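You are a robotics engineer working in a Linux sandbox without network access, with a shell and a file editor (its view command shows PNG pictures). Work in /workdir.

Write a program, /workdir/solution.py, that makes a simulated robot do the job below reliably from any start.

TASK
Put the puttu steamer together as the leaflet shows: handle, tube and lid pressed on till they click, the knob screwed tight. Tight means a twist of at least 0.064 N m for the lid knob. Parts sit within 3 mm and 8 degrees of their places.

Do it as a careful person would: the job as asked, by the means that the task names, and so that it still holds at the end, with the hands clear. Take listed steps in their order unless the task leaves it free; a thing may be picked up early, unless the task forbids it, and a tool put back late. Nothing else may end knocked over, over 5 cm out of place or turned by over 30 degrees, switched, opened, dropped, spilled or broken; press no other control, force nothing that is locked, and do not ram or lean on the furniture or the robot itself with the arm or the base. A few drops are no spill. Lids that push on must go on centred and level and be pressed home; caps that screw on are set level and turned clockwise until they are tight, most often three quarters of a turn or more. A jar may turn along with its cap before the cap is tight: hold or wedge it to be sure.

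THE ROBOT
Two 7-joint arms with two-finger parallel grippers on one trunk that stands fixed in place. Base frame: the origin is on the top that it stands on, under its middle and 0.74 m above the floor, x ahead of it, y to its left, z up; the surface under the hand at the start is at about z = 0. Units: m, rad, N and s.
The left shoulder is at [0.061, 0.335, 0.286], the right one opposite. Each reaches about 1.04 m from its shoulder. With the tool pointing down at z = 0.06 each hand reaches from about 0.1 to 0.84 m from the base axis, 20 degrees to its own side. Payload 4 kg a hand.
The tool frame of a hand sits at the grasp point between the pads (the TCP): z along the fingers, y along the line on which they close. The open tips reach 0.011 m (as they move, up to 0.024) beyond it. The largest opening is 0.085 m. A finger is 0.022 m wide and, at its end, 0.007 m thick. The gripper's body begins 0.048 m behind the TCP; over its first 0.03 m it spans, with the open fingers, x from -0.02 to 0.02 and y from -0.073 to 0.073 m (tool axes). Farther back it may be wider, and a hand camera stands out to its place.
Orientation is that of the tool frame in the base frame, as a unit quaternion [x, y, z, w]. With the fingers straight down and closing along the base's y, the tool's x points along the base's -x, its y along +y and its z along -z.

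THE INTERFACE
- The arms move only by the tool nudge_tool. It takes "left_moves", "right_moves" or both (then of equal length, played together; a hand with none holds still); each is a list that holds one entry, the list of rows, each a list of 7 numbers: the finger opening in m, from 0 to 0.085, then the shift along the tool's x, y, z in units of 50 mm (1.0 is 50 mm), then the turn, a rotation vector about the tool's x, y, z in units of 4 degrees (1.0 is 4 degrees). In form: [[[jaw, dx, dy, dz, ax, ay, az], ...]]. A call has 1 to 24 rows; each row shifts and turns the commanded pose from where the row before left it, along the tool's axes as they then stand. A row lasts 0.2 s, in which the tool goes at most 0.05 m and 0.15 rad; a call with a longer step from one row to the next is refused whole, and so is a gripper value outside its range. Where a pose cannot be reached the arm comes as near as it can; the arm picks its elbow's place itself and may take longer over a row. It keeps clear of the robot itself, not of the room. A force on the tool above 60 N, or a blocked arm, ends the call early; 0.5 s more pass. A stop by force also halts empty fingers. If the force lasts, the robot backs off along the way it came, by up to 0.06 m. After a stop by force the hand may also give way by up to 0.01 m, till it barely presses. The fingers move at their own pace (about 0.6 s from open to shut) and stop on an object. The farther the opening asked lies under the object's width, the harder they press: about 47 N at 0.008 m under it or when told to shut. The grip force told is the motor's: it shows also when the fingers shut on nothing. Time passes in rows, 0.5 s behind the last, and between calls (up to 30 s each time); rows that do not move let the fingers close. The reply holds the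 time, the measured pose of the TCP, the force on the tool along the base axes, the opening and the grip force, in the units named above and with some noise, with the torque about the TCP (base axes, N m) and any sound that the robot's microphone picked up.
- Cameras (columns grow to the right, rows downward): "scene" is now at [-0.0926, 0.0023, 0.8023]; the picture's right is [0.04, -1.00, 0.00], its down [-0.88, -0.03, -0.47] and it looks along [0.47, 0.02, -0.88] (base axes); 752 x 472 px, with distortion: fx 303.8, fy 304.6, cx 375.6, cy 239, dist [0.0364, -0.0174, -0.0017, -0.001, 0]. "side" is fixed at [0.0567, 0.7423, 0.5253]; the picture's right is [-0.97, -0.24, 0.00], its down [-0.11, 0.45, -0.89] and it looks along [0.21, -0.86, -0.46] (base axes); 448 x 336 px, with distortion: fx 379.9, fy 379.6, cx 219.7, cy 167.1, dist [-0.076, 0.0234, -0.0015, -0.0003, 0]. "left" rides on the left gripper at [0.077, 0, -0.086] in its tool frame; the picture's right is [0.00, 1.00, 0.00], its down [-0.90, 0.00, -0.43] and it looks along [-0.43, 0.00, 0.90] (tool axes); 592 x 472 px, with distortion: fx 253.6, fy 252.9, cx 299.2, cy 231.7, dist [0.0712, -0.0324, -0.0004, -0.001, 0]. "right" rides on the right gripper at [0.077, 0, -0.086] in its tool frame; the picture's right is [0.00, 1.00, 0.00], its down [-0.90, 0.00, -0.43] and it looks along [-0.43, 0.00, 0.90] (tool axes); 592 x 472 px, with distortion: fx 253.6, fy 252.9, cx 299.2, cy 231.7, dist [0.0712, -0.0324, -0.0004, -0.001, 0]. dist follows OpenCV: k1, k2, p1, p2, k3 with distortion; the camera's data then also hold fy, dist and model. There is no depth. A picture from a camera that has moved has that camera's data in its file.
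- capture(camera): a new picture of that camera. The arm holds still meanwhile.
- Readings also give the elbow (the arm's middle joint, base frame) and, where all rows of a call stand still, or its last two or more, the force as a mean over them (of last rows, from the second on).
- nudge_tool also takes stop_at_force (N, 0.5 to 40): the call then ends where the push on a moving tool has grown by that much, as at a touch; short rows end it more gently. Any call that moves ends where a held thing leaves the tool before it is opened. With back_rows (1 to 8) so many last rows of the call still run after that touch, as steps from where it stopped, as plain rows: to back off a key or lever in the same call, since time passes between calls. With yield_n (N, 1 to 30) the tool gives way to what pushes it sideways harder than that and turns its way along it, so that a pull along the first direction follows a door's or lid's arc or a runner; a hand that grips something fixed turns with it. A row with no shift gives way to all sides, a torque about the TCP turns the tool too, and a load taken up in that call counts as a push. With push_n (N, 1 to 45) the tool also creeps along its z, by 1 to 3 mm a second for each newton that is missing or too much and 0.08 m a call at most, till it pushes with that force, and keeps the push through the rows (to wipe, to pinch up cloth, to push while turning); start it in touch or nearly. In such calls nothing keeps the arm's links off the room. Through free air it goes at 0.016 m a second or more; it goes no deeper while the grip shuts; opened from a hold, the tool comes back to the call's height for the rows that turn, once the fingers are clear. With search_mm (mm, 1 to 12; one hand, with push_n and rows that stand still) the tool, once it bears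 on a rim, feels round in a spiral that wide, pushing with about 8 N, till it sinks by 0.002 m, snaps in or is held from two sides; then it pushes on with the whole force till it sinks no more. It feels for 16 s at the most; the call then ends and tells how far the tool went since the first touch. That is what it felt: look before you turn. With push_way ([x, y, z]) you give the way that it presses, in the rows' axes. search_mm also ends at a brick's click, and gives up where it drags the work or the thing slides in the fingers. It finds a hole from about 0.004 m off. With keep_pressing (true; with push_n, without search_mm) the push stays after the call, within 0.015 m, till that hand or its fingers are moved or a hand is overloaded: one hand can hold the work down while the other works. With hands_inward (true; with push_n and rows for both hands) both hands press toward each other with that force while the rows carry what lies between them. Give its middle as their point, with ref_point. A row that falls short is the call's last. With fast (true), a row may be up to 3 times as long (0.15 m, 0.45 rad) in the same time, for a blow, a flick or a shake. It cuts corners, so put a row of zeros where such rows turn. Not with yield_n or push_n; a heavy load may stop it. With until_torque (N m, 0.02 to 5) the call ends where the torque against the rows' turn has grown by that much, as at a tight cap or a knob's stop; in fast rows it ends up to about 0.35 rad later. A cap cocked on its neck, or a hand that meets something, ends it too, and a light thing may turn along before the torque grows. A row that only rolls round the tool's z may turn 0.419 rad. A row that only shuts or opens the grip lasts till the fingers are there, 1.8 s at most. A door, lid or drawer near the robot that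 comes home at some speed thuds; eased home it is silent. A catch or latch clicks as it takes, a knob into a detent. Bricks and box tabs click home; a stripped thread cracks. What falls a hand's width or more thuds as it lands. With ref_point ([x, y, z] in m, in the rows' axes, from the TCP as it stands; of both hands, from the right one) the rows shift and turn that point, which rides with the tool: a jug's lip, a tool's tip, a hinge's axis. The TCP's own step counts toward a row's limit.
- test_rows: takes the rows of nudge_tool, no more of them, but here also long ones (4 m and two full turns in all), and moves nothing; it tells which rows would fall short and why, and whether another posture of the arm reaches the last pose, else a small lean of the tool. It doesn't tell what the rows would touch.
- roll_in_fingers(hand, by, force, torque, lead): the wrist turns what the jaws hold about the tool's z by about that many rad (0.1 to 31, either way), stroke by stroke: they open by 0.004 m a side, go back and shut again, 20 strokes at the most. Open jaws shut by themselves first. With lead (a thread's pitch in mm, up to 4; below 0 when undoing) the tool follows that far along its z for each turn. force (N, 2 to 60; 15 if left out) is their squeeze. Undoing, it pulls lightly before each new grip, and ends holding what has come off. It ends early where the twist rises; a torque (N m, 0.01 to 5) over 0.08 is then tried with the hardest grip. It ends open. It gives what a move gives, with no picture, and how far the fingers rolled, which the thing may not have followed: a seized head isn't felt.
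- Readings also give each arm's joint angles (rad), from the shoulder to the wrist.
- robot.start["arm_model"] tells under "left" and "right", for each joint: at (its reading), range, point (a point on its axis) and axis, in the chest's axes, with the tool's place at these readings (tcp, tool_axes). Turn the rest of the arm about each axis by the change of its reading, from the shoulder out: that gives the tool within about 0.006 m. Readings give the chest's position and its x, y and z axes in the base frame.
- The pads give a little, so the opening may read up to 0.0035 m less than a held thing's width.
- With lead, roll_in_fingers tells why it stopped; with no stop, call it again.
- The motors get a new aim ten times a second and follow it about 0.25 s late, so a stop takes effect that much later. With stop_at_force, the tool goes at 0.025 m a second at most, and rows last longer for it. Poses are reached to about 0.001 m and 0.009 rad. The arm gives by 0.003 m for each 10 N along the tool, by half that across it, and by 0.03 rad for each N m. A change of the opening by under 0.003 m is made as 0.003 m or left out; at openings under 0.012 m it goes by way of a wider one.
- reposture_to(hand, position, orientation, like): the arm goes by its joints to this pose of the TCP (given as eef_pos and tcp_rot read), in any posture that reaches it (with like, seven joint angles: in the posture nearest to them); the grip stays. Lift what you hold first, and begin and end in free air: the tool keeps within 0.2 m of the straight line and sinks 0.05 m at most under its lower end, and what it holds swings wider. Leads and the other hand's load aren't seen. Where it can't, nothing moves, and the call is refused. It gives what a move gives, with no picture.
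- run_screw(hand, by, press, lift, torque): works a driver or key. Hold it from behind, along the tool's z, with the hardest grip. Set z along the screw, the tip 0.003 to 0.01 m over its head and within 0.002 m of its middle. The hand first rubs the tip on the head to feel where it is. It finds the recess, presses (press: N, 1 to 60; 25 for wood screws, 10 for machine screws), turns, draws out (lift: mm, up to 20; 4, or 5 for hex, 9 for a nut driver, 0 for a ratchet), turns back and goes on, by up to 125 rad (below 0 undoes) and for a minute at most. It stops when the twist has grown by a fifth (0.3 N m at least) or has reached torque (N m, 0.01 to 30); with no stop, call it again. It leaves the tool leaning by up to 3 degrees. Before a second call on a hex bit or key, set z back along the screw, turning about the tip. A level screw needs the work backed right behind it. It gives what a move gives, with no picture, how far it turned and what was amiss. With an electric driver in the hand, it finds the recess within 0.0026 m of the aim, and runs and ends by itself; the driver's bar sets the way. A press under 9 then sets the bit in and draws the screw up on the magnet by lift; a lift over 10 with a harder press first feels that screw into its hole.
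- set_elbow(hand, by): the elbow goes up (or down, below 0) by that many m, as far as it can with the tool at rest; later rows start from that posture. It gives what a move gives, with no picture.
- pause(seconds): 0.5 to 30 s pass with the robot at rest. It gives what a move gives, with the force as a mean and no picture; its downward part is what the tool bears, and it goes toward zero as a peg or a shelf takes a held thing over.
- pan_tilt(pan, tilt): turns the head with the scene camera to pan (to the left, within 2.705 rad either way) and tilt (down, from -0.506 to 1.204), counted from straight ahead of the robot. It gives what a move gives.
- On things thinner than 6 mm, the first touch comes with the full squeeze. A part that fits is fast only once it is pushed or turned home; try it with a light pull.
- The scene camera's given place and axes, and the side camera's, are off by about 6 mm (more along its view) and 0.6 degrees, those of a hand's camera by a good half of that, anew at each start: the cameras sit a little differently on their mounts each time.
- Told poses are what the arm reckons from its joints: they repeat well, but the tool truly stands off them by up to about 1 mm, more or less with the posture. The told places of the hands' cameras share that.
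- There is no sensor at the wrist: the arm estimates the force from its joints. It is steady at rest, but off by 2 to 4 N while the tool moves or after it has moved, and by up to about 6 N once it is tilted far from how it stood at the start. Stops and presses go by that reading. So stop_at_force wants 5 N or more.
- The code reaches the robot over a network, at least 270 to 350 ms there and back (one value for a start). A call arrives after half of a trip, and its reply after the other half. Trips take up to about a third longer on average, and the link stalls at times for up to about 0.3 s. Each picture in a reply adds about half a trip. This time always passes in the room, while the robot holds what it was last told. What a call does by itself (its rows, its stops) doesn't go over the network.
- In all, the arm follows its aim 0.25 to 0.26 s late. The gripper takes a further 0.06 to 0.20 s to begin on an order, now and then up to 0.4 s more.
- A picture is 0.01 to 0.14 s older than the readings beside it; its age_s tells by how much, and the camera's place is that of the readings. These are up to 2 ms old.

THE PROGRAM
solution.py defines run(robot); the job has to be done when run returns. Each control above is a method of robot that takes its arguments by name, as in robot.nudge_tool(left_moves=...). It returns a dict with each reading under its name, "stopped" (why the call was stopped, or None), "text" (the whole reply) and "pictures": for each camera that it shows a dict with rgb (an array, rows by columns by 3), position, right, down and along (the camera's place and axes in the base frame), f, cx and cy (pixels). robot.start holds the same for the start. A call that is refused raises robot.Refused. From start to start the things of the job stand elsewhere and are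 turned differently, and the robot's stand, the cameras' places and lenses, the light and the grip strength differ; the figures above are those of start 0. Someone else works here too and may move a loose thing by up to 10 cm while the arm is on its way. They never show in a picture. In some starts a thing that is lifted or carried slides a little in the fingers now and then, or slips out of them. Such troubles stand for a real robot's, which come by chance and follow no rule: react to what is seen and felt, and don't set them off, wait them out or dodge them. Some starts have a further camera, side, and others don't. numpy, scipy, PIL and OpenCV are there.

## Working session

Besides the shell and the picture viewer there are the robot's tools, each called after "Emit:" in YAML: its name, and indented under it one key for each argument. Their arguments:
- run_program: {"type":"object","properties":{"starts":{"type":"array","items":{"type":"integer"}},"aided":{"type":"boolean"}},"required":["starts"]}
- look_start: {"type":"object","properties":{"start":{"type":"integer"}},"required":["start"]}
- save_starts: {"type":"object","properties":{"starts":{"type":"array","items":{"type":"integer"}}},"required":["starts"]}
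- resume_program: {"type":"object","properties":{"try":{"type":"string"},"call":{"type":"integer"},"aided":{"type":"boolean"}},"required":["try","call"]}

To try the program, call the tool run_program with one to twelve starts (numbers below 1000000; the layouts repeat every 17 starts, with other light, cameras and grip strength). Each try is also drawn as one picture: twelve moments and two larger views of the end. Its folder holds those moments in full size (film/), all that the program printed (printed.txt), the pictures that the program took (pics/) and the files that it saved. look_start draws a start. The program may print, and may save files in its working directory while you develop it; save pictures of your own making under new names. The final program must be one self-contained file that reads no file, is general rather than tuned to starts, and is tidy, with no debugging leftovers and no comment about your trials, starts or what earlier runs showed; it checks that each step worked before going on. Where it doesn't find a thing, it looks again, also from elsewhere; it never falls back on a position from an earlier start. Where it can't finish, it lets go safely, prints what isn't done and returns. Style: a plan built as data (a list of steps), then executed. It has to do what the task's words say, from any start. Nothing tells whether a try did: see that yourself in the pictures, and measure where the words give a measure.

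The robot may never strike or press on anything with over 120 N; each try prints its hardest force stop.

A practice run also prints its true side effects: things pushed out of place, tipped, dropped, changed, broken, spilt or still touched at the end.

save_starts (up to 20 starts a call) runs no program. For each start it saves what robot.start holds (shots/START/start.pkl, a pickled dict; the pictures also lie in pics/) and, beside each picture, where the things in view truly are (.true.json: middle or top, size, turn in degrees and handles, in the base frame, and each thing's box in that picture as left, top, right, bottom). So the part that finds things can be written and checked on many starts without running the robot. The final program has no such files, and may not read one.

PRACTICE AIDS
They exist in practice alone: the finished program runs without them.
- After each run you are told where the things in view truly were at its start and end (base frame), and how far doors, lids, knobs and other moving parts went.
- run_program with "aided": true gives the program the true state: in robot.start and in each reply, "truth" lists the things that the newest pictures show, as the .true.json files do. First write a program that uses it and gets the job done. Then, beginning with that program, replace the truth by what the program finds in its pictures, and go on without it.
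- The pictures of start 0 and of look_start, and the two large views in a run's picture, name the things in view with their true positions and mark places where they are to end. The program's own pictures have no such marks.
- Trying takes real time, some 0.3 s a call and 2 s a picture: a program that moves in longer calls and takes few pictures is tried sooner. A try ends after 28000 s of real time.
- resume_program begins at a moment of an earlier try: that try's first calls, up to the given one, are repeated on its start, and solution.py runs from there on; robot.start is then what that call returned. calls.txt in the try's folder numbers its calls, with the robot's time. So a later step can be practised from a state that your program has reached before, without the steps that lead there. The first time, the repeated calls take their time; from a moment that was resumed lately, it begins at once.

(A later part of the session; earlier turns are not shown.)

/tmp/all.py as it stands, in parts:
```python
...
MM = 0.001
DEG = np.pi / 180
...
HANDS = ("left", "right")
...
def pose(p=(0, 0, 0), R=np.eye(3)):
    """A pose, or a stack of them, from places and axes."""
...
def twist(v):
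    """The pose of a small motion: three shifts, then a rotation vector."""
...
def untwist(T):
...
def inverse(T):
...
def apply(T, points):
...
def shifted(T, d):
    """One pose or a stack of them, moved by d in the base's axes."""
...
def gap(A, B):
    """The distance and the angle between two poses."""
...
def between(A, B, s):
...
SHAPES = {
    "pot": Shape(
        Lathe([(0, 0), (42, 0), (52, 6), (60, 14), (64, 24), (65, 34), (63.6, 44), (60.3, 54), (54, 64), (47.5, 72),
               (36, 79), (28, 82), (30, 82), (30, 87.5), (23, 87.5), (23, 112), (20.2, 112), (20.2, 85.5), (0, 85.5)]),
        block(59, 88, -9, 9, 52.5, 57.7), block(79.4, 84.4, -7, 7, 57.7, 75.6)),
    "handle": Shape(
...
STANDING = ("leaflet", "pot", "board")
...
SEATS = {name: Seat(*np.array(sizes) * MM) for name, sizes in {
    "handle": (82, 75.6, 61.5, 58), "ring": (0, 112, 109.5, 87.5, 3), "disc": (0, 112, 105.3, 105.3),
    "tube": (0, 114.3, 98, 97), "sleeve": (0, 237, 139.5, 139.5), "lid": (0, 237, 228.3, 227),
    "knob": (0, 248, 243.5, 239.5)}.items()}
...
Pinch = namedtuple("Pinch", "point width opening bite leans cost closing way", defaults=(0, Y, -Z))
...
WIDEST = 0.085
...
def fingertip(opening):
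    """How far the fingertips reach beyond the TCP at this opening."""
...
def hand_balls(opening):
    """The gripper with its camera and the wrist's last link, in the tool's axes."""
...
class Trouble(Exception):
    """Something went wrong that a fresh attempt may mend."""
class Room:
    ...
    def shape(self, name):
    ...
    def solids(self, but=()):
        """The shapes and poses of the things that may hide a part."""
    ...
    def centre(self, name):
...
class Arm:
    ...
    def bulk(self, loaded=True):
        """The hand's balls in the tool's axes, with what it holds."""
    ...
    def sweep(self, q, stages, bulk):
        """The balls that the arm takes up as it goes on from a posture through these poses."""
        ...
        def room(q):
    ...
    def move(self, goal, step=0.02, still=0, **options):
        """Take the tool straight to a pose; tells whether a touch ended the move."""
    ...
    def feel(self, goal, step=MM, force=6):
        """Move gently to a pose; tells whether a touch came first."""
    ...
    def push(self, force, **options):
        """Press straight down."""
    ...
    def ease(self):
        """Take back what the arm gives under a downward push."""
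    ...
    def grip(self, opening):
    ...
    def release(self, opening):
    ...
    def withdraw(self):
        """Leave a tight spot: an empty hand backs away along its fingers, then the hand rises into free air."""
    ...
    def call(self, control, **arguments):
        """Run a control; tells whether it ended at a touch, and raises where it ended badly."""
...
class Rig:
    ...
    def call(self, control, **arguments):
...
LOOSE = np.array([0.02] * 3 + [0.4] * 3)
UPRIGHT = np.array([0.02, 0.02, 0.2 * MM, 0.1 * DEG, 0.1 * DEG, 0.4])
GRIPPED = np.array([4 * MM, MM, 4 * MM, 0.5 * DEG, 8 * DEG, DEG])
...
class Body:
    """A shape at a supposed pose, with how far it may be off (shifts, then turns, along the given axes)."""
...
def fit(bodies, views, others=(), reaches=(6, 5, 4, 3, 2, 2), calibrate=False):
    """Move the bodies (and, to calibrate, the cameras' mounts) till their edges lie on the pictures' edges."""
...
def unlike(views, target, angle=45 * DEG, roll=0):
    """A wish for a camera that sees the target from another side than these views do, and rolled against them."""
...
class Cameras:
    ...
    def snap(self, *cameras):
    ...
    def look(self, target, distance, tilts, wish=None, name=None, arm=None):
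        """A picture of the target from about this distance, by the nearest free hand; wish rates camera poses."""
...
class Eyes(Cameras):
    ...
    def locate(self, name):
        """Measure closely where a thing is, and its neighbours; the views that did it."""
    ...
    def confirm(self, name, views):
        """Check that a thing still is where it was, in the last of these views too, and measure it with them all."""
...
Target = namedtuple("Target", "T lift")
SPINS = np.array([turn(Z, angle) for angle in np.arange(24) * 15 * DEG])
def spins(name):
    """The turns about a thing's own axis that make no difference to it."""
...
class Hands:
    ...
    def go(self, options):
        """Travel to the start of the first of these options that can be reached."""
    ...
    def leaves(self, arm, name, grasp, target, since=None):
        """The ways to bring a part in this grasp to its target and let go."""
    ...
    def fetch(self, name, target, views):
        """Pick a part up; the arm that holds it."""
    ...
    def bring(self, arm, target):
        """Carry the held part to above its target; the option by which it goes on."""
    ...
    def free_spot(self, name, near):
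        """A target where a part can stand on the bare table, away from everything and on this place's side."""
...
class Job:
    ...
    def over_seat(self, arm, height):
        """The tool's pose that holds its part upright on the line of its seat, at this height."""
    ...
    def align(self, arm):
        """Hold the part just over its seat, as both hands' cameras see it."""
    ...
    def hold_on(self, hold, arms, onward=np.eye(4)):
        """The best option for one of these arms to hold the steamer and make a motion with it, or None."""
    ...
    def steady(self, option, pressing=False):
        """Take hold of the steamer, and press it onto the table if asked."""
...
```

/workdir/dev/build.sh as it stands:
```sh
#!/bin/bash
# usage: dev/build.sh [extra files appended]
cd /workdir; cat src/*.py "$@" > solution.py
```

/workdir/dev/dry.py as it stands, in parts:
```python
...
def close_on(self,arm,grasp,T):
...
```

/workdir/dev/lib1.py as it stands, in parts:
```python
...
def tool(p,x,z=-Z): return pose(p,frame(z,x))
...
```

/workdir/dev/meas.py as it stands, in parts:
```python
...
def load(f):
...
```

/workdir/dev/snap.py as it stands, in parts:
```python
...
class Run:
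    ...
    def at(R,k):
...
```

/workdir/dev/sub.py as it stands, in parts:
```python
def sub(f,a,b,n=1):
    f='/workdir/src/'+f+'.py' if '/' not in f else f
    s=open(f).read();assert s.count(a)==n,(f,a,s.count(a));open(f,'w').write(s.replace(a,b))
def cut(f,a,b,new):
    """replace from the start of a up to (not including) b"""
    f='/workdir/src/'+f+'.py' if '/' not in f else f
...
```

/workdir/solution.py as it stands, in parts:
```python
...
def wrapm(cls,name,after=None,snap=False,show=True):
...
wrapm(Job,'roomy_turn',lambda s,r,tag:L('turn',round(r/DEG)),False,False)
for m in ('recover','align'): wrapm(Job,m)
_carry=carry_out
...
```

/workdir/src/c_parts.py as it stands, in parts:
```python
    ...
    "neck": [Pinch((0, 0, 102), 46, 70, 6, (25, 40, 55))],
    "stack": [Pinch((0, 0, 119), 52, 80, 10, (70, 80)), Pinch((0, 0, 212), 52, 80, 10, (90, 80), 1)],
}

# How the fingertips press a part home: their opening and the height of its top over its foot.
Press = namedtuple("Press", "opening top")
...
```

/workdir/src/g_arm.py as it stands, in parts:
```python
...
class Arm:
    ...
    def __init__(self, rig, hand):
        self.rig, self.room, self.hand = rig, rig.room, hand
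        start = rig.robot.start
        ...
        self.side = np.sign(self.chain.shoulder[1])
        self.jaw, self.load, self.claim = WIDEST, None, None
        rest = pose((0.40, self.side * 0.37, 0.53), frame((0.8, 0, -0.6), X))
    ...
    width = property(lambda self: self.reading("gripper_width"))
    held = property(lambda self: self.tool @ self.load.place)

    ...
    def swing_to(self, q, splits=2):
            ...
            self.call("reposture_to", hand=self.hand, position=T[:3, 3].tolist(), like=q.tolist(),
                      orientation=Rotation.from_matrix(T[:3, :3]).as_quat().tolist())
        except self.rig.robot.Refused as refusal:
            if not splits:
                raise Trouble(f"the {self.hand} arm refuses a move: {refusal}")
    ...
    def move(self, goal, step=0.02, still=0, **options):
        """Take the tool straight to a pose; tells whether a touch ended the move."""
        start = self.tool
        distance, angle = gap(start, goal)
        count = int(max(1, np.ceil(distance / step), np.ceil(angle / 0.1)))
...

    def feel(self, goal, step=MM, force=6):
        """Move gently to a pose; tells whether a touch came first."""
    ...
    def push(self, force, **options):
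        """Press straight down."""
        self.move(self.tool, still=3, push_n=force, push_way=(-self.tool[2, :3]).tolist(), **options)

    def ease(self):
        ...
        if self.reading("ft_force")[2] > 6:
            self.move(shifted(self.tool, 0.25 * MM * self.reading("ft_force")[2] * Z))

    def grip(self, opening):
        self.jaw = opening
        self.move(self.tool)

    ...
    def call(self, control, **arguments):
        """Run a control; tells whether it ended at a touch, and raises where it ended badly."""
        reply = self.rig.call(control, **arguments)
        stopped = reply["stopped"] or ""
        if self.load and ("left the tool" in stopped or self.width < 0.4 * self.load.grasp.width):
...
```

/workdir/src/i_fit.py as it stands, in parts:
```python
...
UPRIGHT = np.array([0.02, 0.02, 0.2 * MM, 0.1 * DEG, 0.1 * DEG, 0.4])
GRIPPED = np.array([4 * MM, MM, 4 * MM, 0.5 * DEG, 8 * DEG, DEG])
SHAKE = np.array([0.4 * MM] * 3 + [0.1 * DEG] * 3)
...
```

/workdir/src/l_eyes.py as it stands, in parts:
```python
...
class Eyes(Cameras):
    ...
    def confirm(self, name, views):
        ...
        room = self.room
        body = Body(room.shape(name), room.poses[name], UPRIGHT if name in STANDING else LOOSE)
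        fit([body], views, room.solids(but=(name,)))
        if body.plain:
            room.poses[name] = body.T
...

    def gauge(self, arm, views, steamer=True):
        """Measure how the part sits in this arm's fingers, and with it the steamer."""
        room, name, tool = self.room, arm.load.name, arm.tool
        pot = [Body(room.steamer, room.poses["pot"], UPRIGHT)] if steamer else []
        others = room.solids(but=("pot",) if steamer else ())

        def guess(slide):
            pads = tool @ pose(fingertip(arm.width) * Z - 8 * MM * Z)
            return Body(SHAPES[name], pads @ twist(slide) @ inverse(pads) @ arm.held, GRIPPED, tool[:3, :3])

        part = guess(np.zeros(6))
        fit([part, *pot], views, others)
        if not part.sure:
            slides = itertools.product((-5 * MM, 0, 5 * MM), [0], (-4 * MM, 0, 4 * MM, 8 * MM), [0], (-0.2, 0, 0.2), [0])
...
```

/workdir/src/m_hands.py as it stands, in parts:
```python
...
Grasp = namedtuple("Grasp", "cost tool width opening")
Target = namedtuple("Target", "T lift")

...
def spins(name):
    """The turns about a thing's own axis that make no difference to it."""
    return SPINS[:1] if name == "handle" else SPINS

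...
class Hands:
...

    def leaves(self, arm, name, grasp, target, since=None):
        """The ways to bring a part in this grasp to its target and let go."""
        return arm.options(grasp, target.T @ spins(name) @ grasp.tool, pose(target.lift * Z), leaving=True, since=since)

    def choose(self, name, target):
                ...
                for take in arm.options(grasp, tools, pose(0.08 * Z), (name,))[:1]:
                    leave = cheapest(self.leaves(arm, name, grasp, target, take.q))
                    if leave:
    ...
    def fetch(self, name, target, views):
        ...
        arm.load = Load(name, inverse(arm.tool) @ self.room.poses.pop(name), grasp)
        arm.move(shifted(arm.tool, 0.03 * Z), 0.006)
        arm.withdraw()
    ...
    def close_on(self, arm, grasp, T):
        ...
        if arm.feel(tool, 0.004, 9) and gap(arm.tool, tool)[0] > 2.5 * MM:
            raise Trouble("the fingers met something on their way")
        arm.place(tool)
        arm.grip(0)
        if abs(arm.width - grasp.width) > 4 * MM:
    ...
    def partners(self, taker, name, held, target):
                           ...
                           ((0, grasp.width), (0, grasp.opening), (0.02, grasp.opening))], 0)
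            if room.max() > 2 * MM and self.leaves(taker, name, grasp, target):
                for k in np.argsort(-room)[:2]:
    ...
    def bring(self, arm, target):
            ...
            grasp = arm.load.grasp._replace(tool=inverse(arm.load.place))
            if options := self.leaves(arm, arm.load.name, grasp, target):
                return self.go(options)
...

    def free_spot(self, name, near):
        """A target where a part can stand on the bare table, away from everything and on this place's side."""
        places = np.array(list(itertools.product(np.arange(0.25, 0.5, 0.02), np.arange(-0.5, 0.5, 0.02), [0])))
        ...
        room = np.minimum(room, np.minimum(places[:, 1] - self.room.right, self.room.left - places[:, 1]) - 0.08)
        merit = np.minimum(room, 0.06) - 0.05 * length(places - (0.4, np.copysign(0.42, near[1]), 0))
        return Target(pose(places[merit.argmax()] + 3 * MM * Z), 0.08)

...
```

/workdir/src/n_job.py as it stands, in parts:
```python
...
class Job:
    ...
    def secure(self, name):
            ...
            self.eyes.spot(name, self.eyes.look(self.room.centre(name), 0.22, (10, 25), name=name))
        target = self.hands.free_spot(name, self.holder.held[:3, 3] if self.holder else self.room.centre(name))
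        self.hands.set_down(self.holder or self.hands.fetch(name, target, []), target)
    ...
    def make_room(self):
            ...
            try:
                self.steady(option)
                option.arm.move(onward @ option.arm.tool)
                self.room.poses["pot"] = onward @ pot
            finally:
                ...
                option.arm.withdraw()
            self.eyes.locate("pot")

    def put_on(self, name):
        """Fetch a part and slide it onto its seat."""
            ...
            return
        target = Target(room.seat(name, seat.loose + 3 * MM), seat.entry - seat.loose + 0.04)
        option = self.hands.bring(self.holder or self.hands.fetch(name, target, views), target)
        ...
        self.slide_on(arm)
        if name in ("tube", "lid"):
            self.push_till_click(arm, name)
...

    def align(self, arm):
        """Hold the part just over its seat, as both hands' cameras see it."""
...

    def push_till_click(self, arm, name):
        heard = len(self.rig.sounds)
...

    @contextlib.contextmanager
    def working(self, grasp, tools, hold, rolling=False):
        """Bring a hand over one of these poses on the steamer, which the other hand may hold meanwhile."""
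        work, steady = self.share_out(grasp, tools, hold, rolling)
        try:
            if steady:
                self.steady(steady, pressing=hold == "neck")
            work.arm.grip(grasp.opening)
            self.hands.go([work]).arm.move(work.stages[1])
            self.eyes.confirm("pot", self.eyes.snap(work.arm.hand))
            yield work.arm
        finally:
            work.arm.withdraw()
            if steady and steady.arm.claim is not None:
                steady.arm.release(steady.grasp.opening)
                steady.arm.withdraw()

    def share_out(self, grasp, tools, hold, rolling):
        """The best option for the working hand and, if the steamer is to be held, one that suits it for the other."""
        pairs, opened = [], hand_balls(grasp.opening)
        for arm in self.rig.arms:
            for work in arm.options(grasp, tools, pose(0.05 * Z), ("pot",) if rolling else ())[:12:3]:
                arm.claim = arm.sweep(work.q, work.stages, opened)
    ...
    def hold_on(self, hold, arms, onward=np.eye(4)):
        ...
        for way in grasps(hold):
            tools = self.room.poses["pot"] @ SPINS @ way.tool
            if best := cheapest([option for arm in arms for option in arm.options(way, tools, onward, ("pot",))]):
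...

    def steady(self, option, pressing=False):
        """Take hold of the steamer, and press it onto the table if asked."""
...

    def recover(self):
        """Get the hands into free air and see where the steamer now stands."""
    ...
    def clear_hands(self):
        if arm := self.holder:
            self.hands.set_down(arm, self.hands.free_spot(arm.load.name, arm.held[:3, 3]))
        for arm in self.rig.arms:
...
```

```bash
cd /workdir; export OMP_NUM_THREADS=1 OPENBLAS_NUM_THREADS=1
PYTHONPATH=dev python - <<'E'
from sub import *
sub('g_arm','self.jaw, self.load, self.claim = WIDEST, None, None','self.jaw, self.load, self.claim, self.aim = WIDEST, None, None, None')
sub('g_arm','''    held = property(''','''    aimed = property(lambda self: self.tool if self.aim is None else self.aim)
    held = property(''')
sub('g_arm','''.as_quat().tolist())
''','''.as_quat().tolist())
            self.aim = T
''')
cut('g_arm','        start = self.tool\n','    def feel(','''        start = self.aimed
        distance, angle = gap(start, goal)
        count = int(max(1, np.ceil(distance / step), np.ceil(angle / 0.1)))
        poses = [between(start, goal, k / count) for k in range(count + 1)]
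        steps = [untwist(inverse(a) @ b) for a, b in itertools.pairwise(poses)] + [np.zeros(6)] * still
        rows = [[float(self.jaw), *(v[:3] / 0.05).tolist(), *(v[3:] / (4 * DEG)).tolist()] for v in steps]
        touched = any(self.call("nudge_tool", **{f"{self.hand}_moves": [rows[k:k + 24]]}, **options)
                      for k in range(0, len(rows), 24))
        self.aim = None if touched or "push_n" in options else goal
        return touched

    def place(self, goal):
        """Take the tool to a pose in free air as exactly as the arm can."""
        for _ in range(3):
            self.move(goal, 0.01)
            distance, angle = gap(self.tool, goal)
            if distance < 0.9 * MM and angle < 0.6 * DEG:
                return
            self.aim = None

''')
sub('g_arm','self.move(self.tool, still=3,','self.move(self.aimed, still=3,')
sub('g_arm','self.move(shifted(self.tool, 0.25 * MM','self.move(shifted(self.aimed, 0.25 * MM')
sub('g_arm','''        self.jaw = opening
        self.move(self.tool)''','''        self.jaw = opening
        self.move(self.aimed)''')
sub('g_arm','''        reply = self.rig.call(control, **arguments)
''','''        self.aim = None
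        reply = self.rig.call(control, **arguments)
''')
sub('i_fit','GRIPPED =','UNMOVED = np.array([2 * MM, 2 * MM, 0.2 * MM, 0.1 * DEG, 0.1 * DEG, 0.2 * DEG])\nGRIPPED =')
sub('i_fit','GRIPPED = np.array([4 * MM, MM, 4 * MM, 0.5 * DEG, 8 * DEG, DEG])','GRIPPED = np.array([4 * MM, 0.3 * MM, 4 * MM, 0.2 * DEG, 8 * DEG, 0.3 * DEG])')
cut('l_eyes','        room, name, tool = self.room, arm.load.name, arm.tool\n','        part = guess(np.zeros(6))','''        room, name, tool = self.room, arm.load.name, arm.tool
        pot = [Body(room.steamer, room.poses["pot"], UNMOVED)] if steamer else []
        others = room.solids(but=("pot",) if steamer else ())
        pads = pose((fingertip(arm.width) - 8 * MM) * Z)
        planned = inverse(arm.load.grasp.tool @ pads)
        slid = untwist(inverse(pads) @ arm.load.place @ inverse(planned)) * (1, 0, 1, 0, 1, 0)

        def guess(slide):
            return Body(SHAPES[name], tool @ pads @ twist(slid + slide) @ planned, GRIPPED, tool[:3, :3])

''')
sub('m_hands','''Target = namedtuple("Target", "T lift")''','''Target = namedtuple("Target", "poses lift")''')
sub('m_hands','SPINS[:1] if name == "handle" else','SPINS[:1] if name in ("handle", "shaft") else')
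sub('m_hands','target.T @ spins(name) @ grasp.tool','target.poses @ grasp.tool')
sub('m_hands','def leaves(self, arm, name, grasp, target, since=None)','def leaves(self, arm, grasp, target, since=None)')
sub('m_hands','self.leaves(arm, name, grasp, target, take.q)','self.leaves(arm, grasp, target, take.q)')
sub('m_hands','self.leaves(taker, name, grasp, target)','self.leaves(taker, grasp, target)')
sub('m_hands','self.leaves(arm, arm.load.name, grasp, target)','self.leaves(arm, grasp, target)')
sub('m_hands','''    def free_spot(self, name, near):
        """A target where a part can stand on the bare table, away from everything and on this place's side."""''','''    def free_spot(self, name, side):
        """A target where a part can stand on the bare table, away from everything and on this side."""''')
sub('m_hands','np.copysign(0.42, near[1])','0.42 * side')
sub('m_hands','+ 3 * MM * Z), 0.08)','+ 3 * MM * Z) @ SPINS, 0.08)')
sub('m_hands','''            raise Trouble("the fingers met something on their way")
        arm.place(tool)
''','''            raise Trouble("the fingers met something on their way")
''')
sub('m_hands','arm.move(shifted(arm.tool, 0.03 * Z), 0.006)','arm.move(shifted(arm.aimed, 0.03 * Z), 0.006)')
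sub('n_job','self.holder.held[:3, 3] if self.holder else self.room.centre(name))','self.holder.side if self.holder else np.sign(self.room.centre(name)[1]))')
sub('n_job','arm.load.name, arm.held[:3, 3]))','arm.load.name, arm.side))')
cut('n_job','''            try:
                self.steady(option)
                option.arm.move(''','''            self.eyes.locate("pot")

    def put_on''','''            with self.holding(option):
                option.arm.move(onward @ option.arm.aimed)
                self.room.poses["pot"] = onward @ self.room.poses["pot"]
''')
cut('n_job','        target = Target(room.seat(','        if name in ("tube", "lid"):','''        target = Target(room.seat(name, seat.loose + 3 * MM) @ spins(name), seat.entry - seat.loose + 0.04)
        option = self.hands.bring(self.holder or self.hands.fetch(name, target, views), target)
        arm = option.arm
        arm.claim = arm.sweep(arm.q, option.stages, np.vstack([arm.bulk(), hand_balls(option.grasp.opening)]))
        self.eyes.watch_seat(arm)
        self.slide_on(arm)
''')
cut('n_job','    def align(self, arm):','    def push_till_click','''    def engage(self, arm, searching):
        """Aim the held part at its seat and lower it a little way on; tells whether it went on, else lifts it."""
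        name, seat = arm.load.name, SEATS[arm.load.name]
        engaged = max(seat.entry - 5 * MM, seat.loose)
        passed = (seat.entry + engaged) / 2 + seat.give
        if gap(arm.tool, self.over_seat(arm, seat.entry))[1] > 15 * DEG:
            raise Trouble(f"the {name} has turned in the fingers")
        arm.move(self.over_seat(arm, seat.entry + 6 * MM), 0.01)
        self.eyes.gauge(arm, self.eyes.snap(*HANDS))
        arm.place(self.over_seat(arm, seat.entry + 3 * MM))
        arm.feel(self.over_seat(arm, engaged), force=5)
        if searching and arm.held[2, 3] > passed:
            arm.push(9, search_mm=3)
            arm.ease()
        self.eyes.gauge(arm, self.eyes.snap(*HANDS))
        x, y, z = (inverse(self.room.seat(name, 0)) @ arm.held)[:3, 3]
        if np.hypot(x, y) < 2 * MM and z < passed:
            return True
        arm.move(shifted(arm.aimed, 0.014 * Z))
        return False

    def slide_on(self, arm):
        """Lower the held part onto its seat; if it keeps meeting the rim, hold the steamer and feel for the way."""
        name, seat = arm.load.name, SEATS[arm.load.name]
        if not any(self.engage(arm, False) for _ in range(2)):
            with self.holding(self.hold_on(HOLDS[name], [arm.other]), pressing=name == "handle"):
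                if not any(self.engage(arm, True) for _ in range(2)):
                    raise Trouble(f"the {name} does not go on")
        if arm.held[2, 3] > seat.loose + 8 * MM:
            arm.feel(shifted(arm.aimed, (seat.loose + 3 * MM - arm.held[2, 3]) * Z), 0.003, 8)
        if seat.entry - 5 * MM > seat.loose:
            arm.feel(shifted(arm.aimed, (seat.loose - arm.held[2, 3] - (name != "handle") * 3 * MM) * Z))

''')
cut('n_job','''        try:
            if steady:
                self.steady(steady''','    def share_out','''        with self.holding(steady, pressing=hold == "neck"):
            work.arm.grip(grasp.opening)
            self.hands.go([work])
            try:
                work.arm.move(work.stages[1])
                self.eyes.confirm("pot", self.eyes.snap(work.arm.hand))
                yield work.arm
            finally:
                work.arm.withdraw()

''')
sub('n_job','tools = self.room.poses["pot"] @ SPINS @ way.tool','tools = self.room.poses["pot"] @ spins(hold) @ way.tool')
cut('n_job','    def steady(self, option','    def recover','''    @contextlib.contextmanager
    def holding(self, option, pressing=False):
        """Hold the steamer meanwhile by this option, if any, and press it onto the table if asked."""
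        if not option:
            yield
            return
        arm, grasp = option.arm, option.grasp._replace(tool=inverse(self.room.poses["pot"]) @ option.stages[2])
        arm.grip(grasp.opening)
        self.hands.go([option])
        arm.claim = arm.sweep(arm.q, option.stages, hand_balls(grasp.opening))
        try:
            arm.move(option.stages[1])
            self.eyes.confirm("pot", self.eyes.snap(arm.hand))
            self.hands.close_on(arm, grasp, self.room.poses["pot"])
            if pressing:
                arm.push(40, keep_pressing=True)
            yield
        finally:
            arm.release(grasp.opening)
            arm.withdraw()

''')
sub('c_parts','''    "stack": [''','''    "shaft": [Pinch((145, 0, 66), 21, 44, 6, (0, 30, -30, 55))],
    "stack": [''')
sub('c_parts','''# How the fingertips press''','''# Where the other hand holds the steamer while a part is felt onto its seat.
HOLDS = {"handle": "neck", "ring": "shaft", "disc": "shaft", "tube": "shaft", "sleeve": "stack", "lid": "stack",
         "knob": "stack"}

# How the fingertips press''')
sub('l_eyes','''    def gauge(self, arm''','''    def watch_seat(self, arm):
        """Bring the other hand's camera to see the held part and its seat from the side, and measure both."""
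        name, views = arm.load.name, self.snap(arm.hand)
        mouth = self.room.seat(name, SEATS[name].entry + 0.01)

        def slantwise(cameras):
            x, y, _ = apply(inverse(mouth), cameras[:, :3, 3]).T
            return 10 * abs(np.arctan2(abs(y), x) - 40 * DEG)

        wish = slantwise if name == "handle" else unlike(views, mouth[:3, 3], 70 * DEG)
        self.gauge(arm, views + [self.look(mouth[:3, 3], 0.18, (55, 70, 80), wish, "pot", arm.other)])

    def gauge(self, arm''')
sub('l_eyes','''        body = Body(room.shape(name), room.poses[name], UPRIGHT if name in STANDING else LOOSE)
        fit([body], views, room.solids(but=(name,)))
        if body.plain:''','''        body = Body(room.shape(name), room.poses[name], UNMOVED if name in STANDING else LOOSE)
        fit([body], views, room.solids(but=(name,)))
        if body.plain:''')
sub('dev/spy.py',"for m in ('recover','align'): wrapm(Job,m)","for m in ('recover','engage'): wrapm(Job,m)\nATTEMPTS=3")
E
grep -n "def cut" -A6 dev/sub.py; python dev/dry.py 0 9 | cut -c1-500; dev/build.sh dev/spy.py
```

```text
4:def cut(f,a,b,new):
5-    """replace from the start of a up to (not including) b"""
6-    f='/workdir/src/'+f+'.py' if '/' not in f else f
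7-    s=open(f).read();assert s.count(a)==1,(f,a,s.count(a));i=s.index(a);j=len(s) if b is None else s.index(b,i+1);open(f,'w').write(s[:i]+new+s[j:])
0 [tube 0s] turn0 l:w26 lean0 tilt0 [handle 1s] r:w46 lean25 tilt25 [handle 1s] l:w7 lean0 tilt0 [ring 1s] [ring 1s] r:w12 lean0 tilt0 [disc 1s] l:w52 lean60 tilt35 [tube 1s] [tube 0s] r:w60 lean0 tilt0 [sleeve 1s] r:w59 lean0 tilt0 [lid 4s] [lid 0s] l:w26 lean0 tilt0 [knob 1s] r:w52 lean70 tilt70 l:w26 lean0 tilt0 [knob 1s] | calls 282 pics 98 sim 516 cpu 14
9 [tube 0s] turn-70 l:w46 lean25 tilt25 turn-20 l:w46 lean25 tilt25 turn0 l:w26 lean0 tilt0 [handle 6s] l:w46 lean25 tilt25 [handle 2s] l:w7 lean0 tilt0 [ring 1s] [ring 0s] r:w12 lean0 tilt0 [disc 1s] r:w52 lean60 tilt30 [tube 1s] [tube 0s] r:w60 lean0 tilt0 [sleeve 1s] l:w59 lean0 tilt0 [lid 1s] [lid 0s] l:w26 lean0 tilt0 [knob 1s] r:w52 lean70 tilt70 l:w26 lean0 tilt0 [knob 1s] | calls 308 pics 104 sim 546 cpu 17
```

Emit:
run_program:
  starts: [0,3]
  aided: true

```text
start 0: the program ran to its end; ended at 918 s after 503 calls; force stops 0; side effects: none; picture: runs/027_start0/film.png
truly, at the start (base frame, m): puttu pot middle [0.234, -0.038, 0.056], turned -108.0 degrees; gasket ring middle [0.334, 0.18, 0.015], turned 72.0 degrees; steam disc middle [0.249, 0.257, 0.023], turned -41.0 degrees; wooden grip sleeve middle [0.435, -0.218, 0.039], turned 47.0 degrees; puttu tube middle [0.453, 0.073, 0.028], turned -77.0 degrees; tube lid middle [0.373, -0.331, 0.021], turned 37.0 degrees; lid knob middle [0.293, -0.267, 0.021], turned -111.0 degrees; pot handle middle [0.21, -0.313, 0.021], turned -178.0 degrees; puttu steamer leaflet middle [0.609, -0.179, 0.133], turned -85.0 degrees; parts board middle [0.324, -0.257, 0.005], turned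 -89.0 degrees; parts board middle [0.338, 0.238, 0.005], turned -93.0 degrees
truly, at the end (base frame, m): puttu pot middle [0.235, -0.038, 0.056], turned -108.0 degrees; gasket ring middle [0.239, -0.027, 0.093], turned 43.0 degrees; steam disc middle [0.239, -0.027, 0.118], turned -57.0 degrees; wooden grip sleeve middle [0.435, -0.218, 0.039], turned 47.0 degrees; puttu tube middle [0.389, 0.418, 0.07], turned 107.0 degrees; tube lid middle [0.373, -0.331, 0.021], turned 37.0 degrees; lid knob middle [0.293, -0.267, 0.021], turned -111.0 degrees; pot handle middle [0.198, -0.149, 0.069], turned -108.0 degrees
set the tube over the neck: the tube is nowhere to be seen
set the tube over the neck: the tube is nowhere to be seen
set the tube over the neck: the tube is nowhere to be seen
Not done: set the tube over the neck; press the tube on till it clicks; slide the sleeve onto the tube; set the lid on the tube; press the lid on till it clicks; set the knob on its stud; screw the knob tight

start 3: the program ran to its end; ended at 1181 s after 641 calls; force stops 0; side effects: none; picture: runs/027_start3/film.png
truly, at the start (base frame, m): puttu pot middle [0.228, -0.076, 0.056], turned 11.0 degrees; gasket ring middle [0.364, 0.119, 0.015], turned 72.0 degrees; steam disc middle [0.241, 0.192, 0.023], turned 133.0 degrees; wooden grip sleeve middle [0.311, -0.36, 0.039], turned -80.0 degrees; puttu tube middle [0.327, 0.215, 0.038], turned -124.0 degrees; tube lid middle [0.428, -0.389, 0.021], turned 153.0 degrees; lid knob middle [0.298, -0.251, 0.021], turned -176.0 degrees; pot handle middle [0.38, -0.266, 0.021], turned 92.0 degrees; puttu steamer leaflet middle [0.609, -0.247, 0.133], turned -88.0 degrees; parts board middle [0.31,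 0.178, 0.005], turned -97.0 degrees; parts board middle [0.325, -0.32, 0.005], turned -90.0 degrees
truly, at the end (base frame, m): puttu pot middle [0.227, -0.077, 0.056], turned 12.0 degrees; gasket ring middle [0.215, -0.08, 0.093], turned 46.0 degrees; steam disc middle [0.216, -0.079, 0.118], turned 114.0 degrees; wooden grip sleeve middle [0.311, -0.36, 0.039], turned -80.0 degrees; puttu tube middle [0.394, 0.418, 0.07], turned -63.0 degrees; tube lid middle [0.428, -0.389, 0.021], turned 153.0 degrees; lid knob middle [0.298, -0.251, 0.021], turned -176.0 degrees; pot handle middle [0.342, -0.053, 0.069], turned 12.0 degrees
keep the tube from rolling away: the tube is not where it was
set the handle on its tab: the handle is not where it was
set the handle on its tab: the fingers did not close on the thing as planned
set the tube over the neck: the tube is nowhere to be seen
set the tube over the neck: the tube is nowhere to be seen
set the tube over the neck: the tube is nowhere to be seen
Not done: set the tube over the neck; press the tube on till it clicks; slide the sleeve onto the tube; set the lid on the tube; press the lid on till it clicks; set the knob on its stud; screw the knob tight
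```

```bash
cd /workdir; cat > dev/lg.sh <<'E'
#!/bin/bash
# compact view of a run's log: lg.sh folder [from] [to]
sed 's/lead999//g; s/l1.00 //g; s/nudge_tool //; s/stopped in row [0-9]* ([a-z]* hand): the force on the tool changed by as much.*/TOUCH/; s/stop_at_force/saf/; s/  */ /g' /workdir/runs/$1/log.txt | awk -v a=${2:-0} -v b=${3:-99999} '$1>=a && $1<=b' | cut -c1-${W:-210}
E
chmod +x dev/lg.sh; dev/lg.sh 027_start0 55 330 | grep -v 'find #' | grep -vE '^ ?[0-9]+ [0-9]+ (gauge|confirm) #'
```

```text
 85 170 . pot s0.47 w0.42 l0.63 ev2020 @[234. -38. 56.3] e[0. 0.] yaw-0.3 9
 85 170 . pot s0.47 w0.42 l0.65 ev2023 lead623 @[234. -38. 56.3] e[0. 0.1] yaw-0.3 9
 85 170 mounts ('scene', array([ 1.3, 0.2, -6.4, 0.5, -0.2, 0.1])) ('left', array([ 1.8, -0.7, -4.2, -0.1, -0. , -0.3])) ('right', array([ 0.7, -1.1, -2. , 0.4, 0.1, -0. ]))
 85 170 ===== make room for the handle cpu28
 85 170 turn 0
 85 170 ===== set the handle on its tab cpu28
 85 170 locate handle cpu28
101 222 . handle s0.60 w0.56 ev583 @[ 209.7 -312.8 20.9] e[-0.3 0.2 -0.1] tilt 0.6/0.0 3
105 228 > left {'saf': 9} z 41.9 F [-0.7 -0.4 0.2] w 46.3 {}
106 230 held left w26.0/26.0 lean0 tilt1 off [-0.3 0.3 0.6]
116 247 . handle s0.56 w0.47 ev308 @[ 196.9 -149.2 130. ] e[-0.1 -0.2 0. ] tilt 0.4/1.0 | pot s0.42 w0.37 ev216 @[233.9 -37.6 56.2] e[-0. 0.4] yaw-0.3 2
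116 247 engage left cpu31
120 251 . handle s0.53 w0.41 ev315 @[ 196.6 -149.3 93. ] e[-0.4 -0.3 1. ] tilt 0.2/1.0 | pot s0.40 w0.37 ev151 @[234. -37.6 56.2] e[0.1 0.4] yaw-0.4 2
122 256 > left {'saf': 5} z 101.7 F [-0.7 -0.8 -1.2] w 26.0 {}
125 257 . handle s0.52 w0.43 ev299 @[ 196.6 -149.6 81.5] e[-0.4 -0.6 1.5] tilt 0.1/1.0 | pot s0.38 w0.36 ev101 @[234.2 -37.4 56.3] e[0.4 0.7] yaw-0.4 2
126 259 > left {'saf': 8} z 95.5 F [-0.6 1.2 -1.3] w 26.0 {}
127 261 > left {'saf': 6} z 93.1 F [-0.7 0.9 -1.2] w 26.0 {}
132 265 inspect handle cpu31
132 265 examine #34 handle cpu31
132 265 . pot s0.38 w0.32 ev197 @[234.3 -37.4 56.3] e[ 0.4 -0.3] yaw-0.3 2
132 265 . pot s0.42 w0.35 ev240 @[234.3 -36.9 56.3] e[0.4 0.2] yaw-0.4 | handle s0.54 w0.46 ev347 @[ 196.9 -148.7 71.1] e[-0.1 0.3 1.1] tilt 0.6/0.0 2
132 265 . pot s0.42 w0.35 ev241 @[234.3 -37. 56.3] e[0.4 0.2] yaw-0.4 | handle s0.54 w0.47 ev354 @[ 197. -148.8 71.2] e[-0. 0.2 1.2] tilt 0.7/0.0 2
132 265 . pot s0.41 w0.34 ev227 @[234.4 -37.1 56.3] e[0.5 0.1] yaw-0.4 | handle s0.31 w0.19 ev35 @[ 198.2 -147.5 80.3] e[ 1.2 1.5 10.3] tilt 6.7/0.0 2
132 265 . pot s0.41 w0.34 ev223 @[234.3 -37.1 56.3] e[0.5 0.1] yaw-0.6 | handle s0.34 w0.24 ev56 @[ 198.2 -147.3 87.7] e[ 1.2 1.7 17.7] tilt 3.4/0.0 2
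132 265 = True [82. 0. 58.]
132 265 ===== press the handle on till it clicks cpu31
141 283 . pot s0.42 w0.42 ev199 @[219.7 -82.7 56.2] e[ 1.1 -0.2] yaw-0.6 1
144 288 > right {'saf': 9} z 115.8 F [-0.4 -1.8 0.5] w 70.4 {}
145 290 held right w46.1/46.0 lean25 tilt25 off [ 0.5 -0.1 0.1]
146 292 > right {'push_n': 40} z 112.3 F [-2.3 -7.6 37.6] w 46.1 {}
153 304 . pot s0.48 w0.48 ev258 @[219.6 -82.1 56.3] e[0.6 0.5] yaw-0.2 1
155 310 > left {'saf': 6} z 105.1 F [-0.6 0.3 1.7] w 0.0 {'stopped': "TOUCH
156 312 > left {'push_n': 12} z 104.9 F [-1.8 1.9 13. ] w 0.0 {}
157 314 > left {'push_n': 20} z 105.0 F [-2.6 4.4 20.8] w 0.0 {}
158 315 > left {'push_n': 28} z 105.0 F [-3.5 6.9 28.9] w 0.0 {}
159 317 > left {'push_n': 36} z 103.8 F [-5.2 8.8 34.9] w 0.0 {'heard': 'snap'}
167 328 inspect handle cpu33
179 351 examine #37 handle cpu33
179 351 . pot s0.41 w0.37 ev304 @[235.4 -37.6 56.3] e[0.3 0.4] yaw-0.0 2
179 351 . pot s0.45 w0.40 ev356 @[235.3 -37.4 56.3] e[0.2 0.6] yaw-0.1 | handle s0.41 w0.39 ev153 @[ 198.4 -149.3 69.8] e[-0.6 -0.3 0.8] tilt 2.9/0.0 2
179 351 . pot s0.45 w0.40 ev348 @[235.3 -37.5 56.3] e[0.2 0.5] yaw-0.1 | handle s0.41 w0.36 ev147 @[ 199. -149.4 70.7] e[-0. -0.4 1.7] tilt 8.4/0.0 2
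179 351 . pot s0.42 w0.38 ev307 @[235.2 -37.7 56.3] e[0.2 0.3] yaw+0.0 | handle s0.18 w0.17 ev-181 @[ 200.5 -148.5 88.1] e[ 1.5 0.5 19.1] tilt 15.2/0.0 2
179 351 . pot s0.42 w0.38 ev308 @[235.4 -37.6 56.3] e[0.3 0.4] yaw-0.0 | handle s0.20 w0.19 ev-145 @[ 199.2 -148.5 88.3] e[ 0.2 0.5 19.3] tilt 2.0/0.0 2
179 351 = True [82. 0. 58.]
179 351 ===== set the gasket on the neck cpu34
179 351 locate ring cpu34
193 375 . ring s0.66 w0.64 ev594 @[333.5 180. 14.3] e[-0.5 -0. -0.7] tilt 0.6/0.0 3
195 379 > left {'saf': 9} z 35.7 F [0.2 0.6 0.5] w 24.8 {}
196 380 held left w8.0/7.0 lean0 tilt1 off [ 0.3 -0.1 0.1]
209 409 . ring s0.54 w0.44 ev216 @[239.1 -27.2 160.2] e[-0.9 0.8 0.2] tilt 1.1/0.0 | pot s0.49 w0.48 ev529 @[219.5 -82.4 56.3] e[-0.6 1.3] yaw-0.1 2
209 409 engage left cpu38
213 412 . ring s0.56 w0.54 ev231 @[237.7 -26. 121.8] e[-0.3 1. -0.2] tilt 0.6/1.0 | pot s0.46 w0.46 ev377 @[219.5 -82.5 56.2] e[-0.6 1.2] yaw-0.2 2
215 416 > left {'saf': 5} z 136.4 F [-1.2 0.8 2.1] w 8.0 {}
218 418 . ring s0.59 w0.59 ev231 @[238.3 -26.2 114.7] e[-0.7 0.8 -0.3] tilt 0.3/1.0 | pot s0.44 w0.42 ev306 @[219.4 -82.5 56.3] e[-0.7 1.2] yaw-0.1 2
223 423 inspect ring cpu38
223 423 examine #46 ring cpu38
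223 423 . pot s0.45 w0.43 ev407 @[220.2 -82.5 56.3] e[0.1 1.1] yaw-0.1 2
223 423 . pot s0.45 w0.44 ev393 @[220.2 -82.5 56.3] e[0.1 1.1] yaw-0.2 | ring s0.36 w0.32 ev29 @[238.3 -27. 90.5] e[ -0.7 0. -24.5] tilt 10.8/1.0 2
223 423 . pot s0.45 w0.43 ev381 @[220.2 -82.5 56.3] e[0.1 1.1] yaw-0.2 | ring s0.28 w0.18 ev-13 @[237.8 -27.2 96. ] e[ -1.2 -0.2 -19. ] tilt 6.4/1.0 2
223 423 . pot s0.46 w0.46 ev409 @[220.2 -82.5 56.3] e[0.1 1.1] yaw-0.1 | ring s0.32 w0.26 ev13 @[237.9 -26. 104.4] e[ -1.1 1. -10.6] tilt 3.3/1.0 2
223 423 . pot s0.49 w0.47 ev420 @[220.1 -82.6 56.3] e[0.1 1.1] yaw-0.1 | ring s0.69 w0.68 ev355 @[238.9 -26.6 115.1] e[-0.1 0.4 0.1] tilt 1.0/1.0 2
223 423 . pot s0.48 w0.47 ev419 @[220.1 -82.6 56.3] e[0.1 1.1] yaw-0.1 | ring s0.68 w0.67 ev353 @[238.9 -26.6 115.1] e[-0.1 0.4 0.1] tilt 1.0/1.0 2
223 423 = True [ 0. 0. 110.2]
223 423 ===== push the gasket down onto its ledge cpu39
230 435 . pot s0.51 w0.51 ev391 @[220.4 -82.9 59.9] e[0.3 0.9] yaw-0.2 1
232 443 > left {'saf': 28} z 118.1 F [-0.7 1. 3.1] w 48.9 {'stopped': "TOUCH
234 446 inspect ring cpu39
243 463 examine #48 ring cpu39
243 463 . pot s0.47 w0.43 ev522 @[220.1 -83.1 56.3] e[-0. 0.6] yaw-0.1 2
243 463 . pot s0.50 w0.46 ev556 @[220.1 -83.1 56.3] e[-0. 0.6] yaw-0.1 | ring s0.68 w0.67 ev132 @[239. -26.9 92.3] e[ 0. 0.1 -0.7] tilt 0.2/0.0 2
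243 463 . pot s0.49 w0.44 ev534 @[220.1 -83.1 56.3] e[-0.1 0.6] yaw-0.1 | ring s0.43 w0.39 ev73 @[238.9 -26.8 100.8] e[-0.1 0.2 7.8] tilt 1.5/0.0 2
243 463 . pot s0.49 w0.44 ev536 @[220.1 -83.1 56.3] e[-0.1 0.6] yaw-0.1 | ring s0.41 w0.40 ev78 @[239.1 -27.1 101.9] e[ 0.1 -0.1 8.9] tilt 2.7/0.0 2
243 463 . pot s0.46 w0.41 ev443 @[220.1 -83.1 56.3] e[-0. 0.6] yaw-0.1 | ring s0.30 w0.29 ev-1 @[239. -27.2 108.1] e[-0. -0.2 15.1] tilt 3.2/0.0 2
243 463 . pot s0.43 w0.36 ev320 @[220.1 -83.2 56.4] e[0. 0.5] yaw-0.1 | ring s0.21 w0.18 ev-103 @[239.3 -25.4 116. ] e[ 0.3 1.6 23. ] tilt 2.4/0.0 2
243 463 = True [ 0. 0. 87.5]
243 463 ===== lay the steam disc on the neck cpu40
243 463 locate disc cpu40
263 505 . disc s0.42 w0.33 ev128 @[251. 260.2 19.1] e[ 2. 3.2 -3.9] tilt 2.4/0.0 3
265 509 > right {'saf': 9} z 43.8 F [ 2.2 -1. 0.3] w 32.3 {}
266 511 held right w12.0/12.0 lean0 tilt2 off [ 0.4 -0.2 -1. ]
276 529 . disc s0.34 w0.24 ev27 @[238.2 -30.4 165.3] e[ 0.2 -2.4 -5.7] tilt 1.3/2.0 | pot s0.47 w0.43 ev419 @[219.9 -83.3 56.3] e[-0.2 0.4] yaw-0.2 2
276 529 . disc s0.41 w0.29 ev74 @[238.4 -28.5 171.8] e[ 0.4 -0.5 0.8] tilt 4.9/2.0 | pot s0.46 w0.42 ev416 @[220. -83.4 56.2] e[-0.1 0.3] yaw-0.1 2
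276 529 engage right cpu43
280 534 . disc s0.44 w0.44 ev91 @[238.7 -26.4 130.8] e[-0.3 0.6 0.8] tilt 1.4/3.0 | pot s0.43 w0.41 ev312 @[220.2 -83.5 56.2] e[0.1 0.1] yaw-0.2 2
282 538 > right {'saf': 5} z 141.1 F [ 0.7 -1.1 -1.4] w 11.6 {}
285 540 . disc s0.55 w0.51 ev144 @[239.4 -26.6 120. ] e[0.4 0.4 1. ] tilt 0.6/2.0 | pot s0.44 w0.42 ev341 @[219.9 -83.4 56.3] e[-0.2 0.2] yaw-0.2 2
286 543 > right {'saf': 6} z 139.9 F [ 0.5 -1.8 0. ] w 11.6 {'stopped': "TOUCH
291 547 inspect disc cpu43
291 547 examine #56 disc cpu43
291 547 . pot s0.44 w0.40 ev421 @[220.2 -83.6 56.4] e[0.1 0. ] yaw-0.2 2
291 547 . pot s0.47 w0.43 ev461 @[220.2 -83.6 56.4] e[0.1 0. ] yaw-0.2 | disc s0.56 w0.47 ev166 @[239.3 -27. 118.6] e[0.3 0. 0.6] tilt 0.4/0.0 2
291 547 . pot s0.47 w0.42 ev444 @[220.2 -83.6 56.4] e[0. 0.1] yaw-0.2 | disc s0.36 w0.26 ev60 @[239.7 -26.3 122.2] e[0.7 0.7 4.2] tilt 5.7/0.0 2
291 547 = True [ 0. 0. 105.3]
291 547 ===== set the tube over the neck cpu43
291 547 locate tube cpu43
300 567 roam cpu44
```

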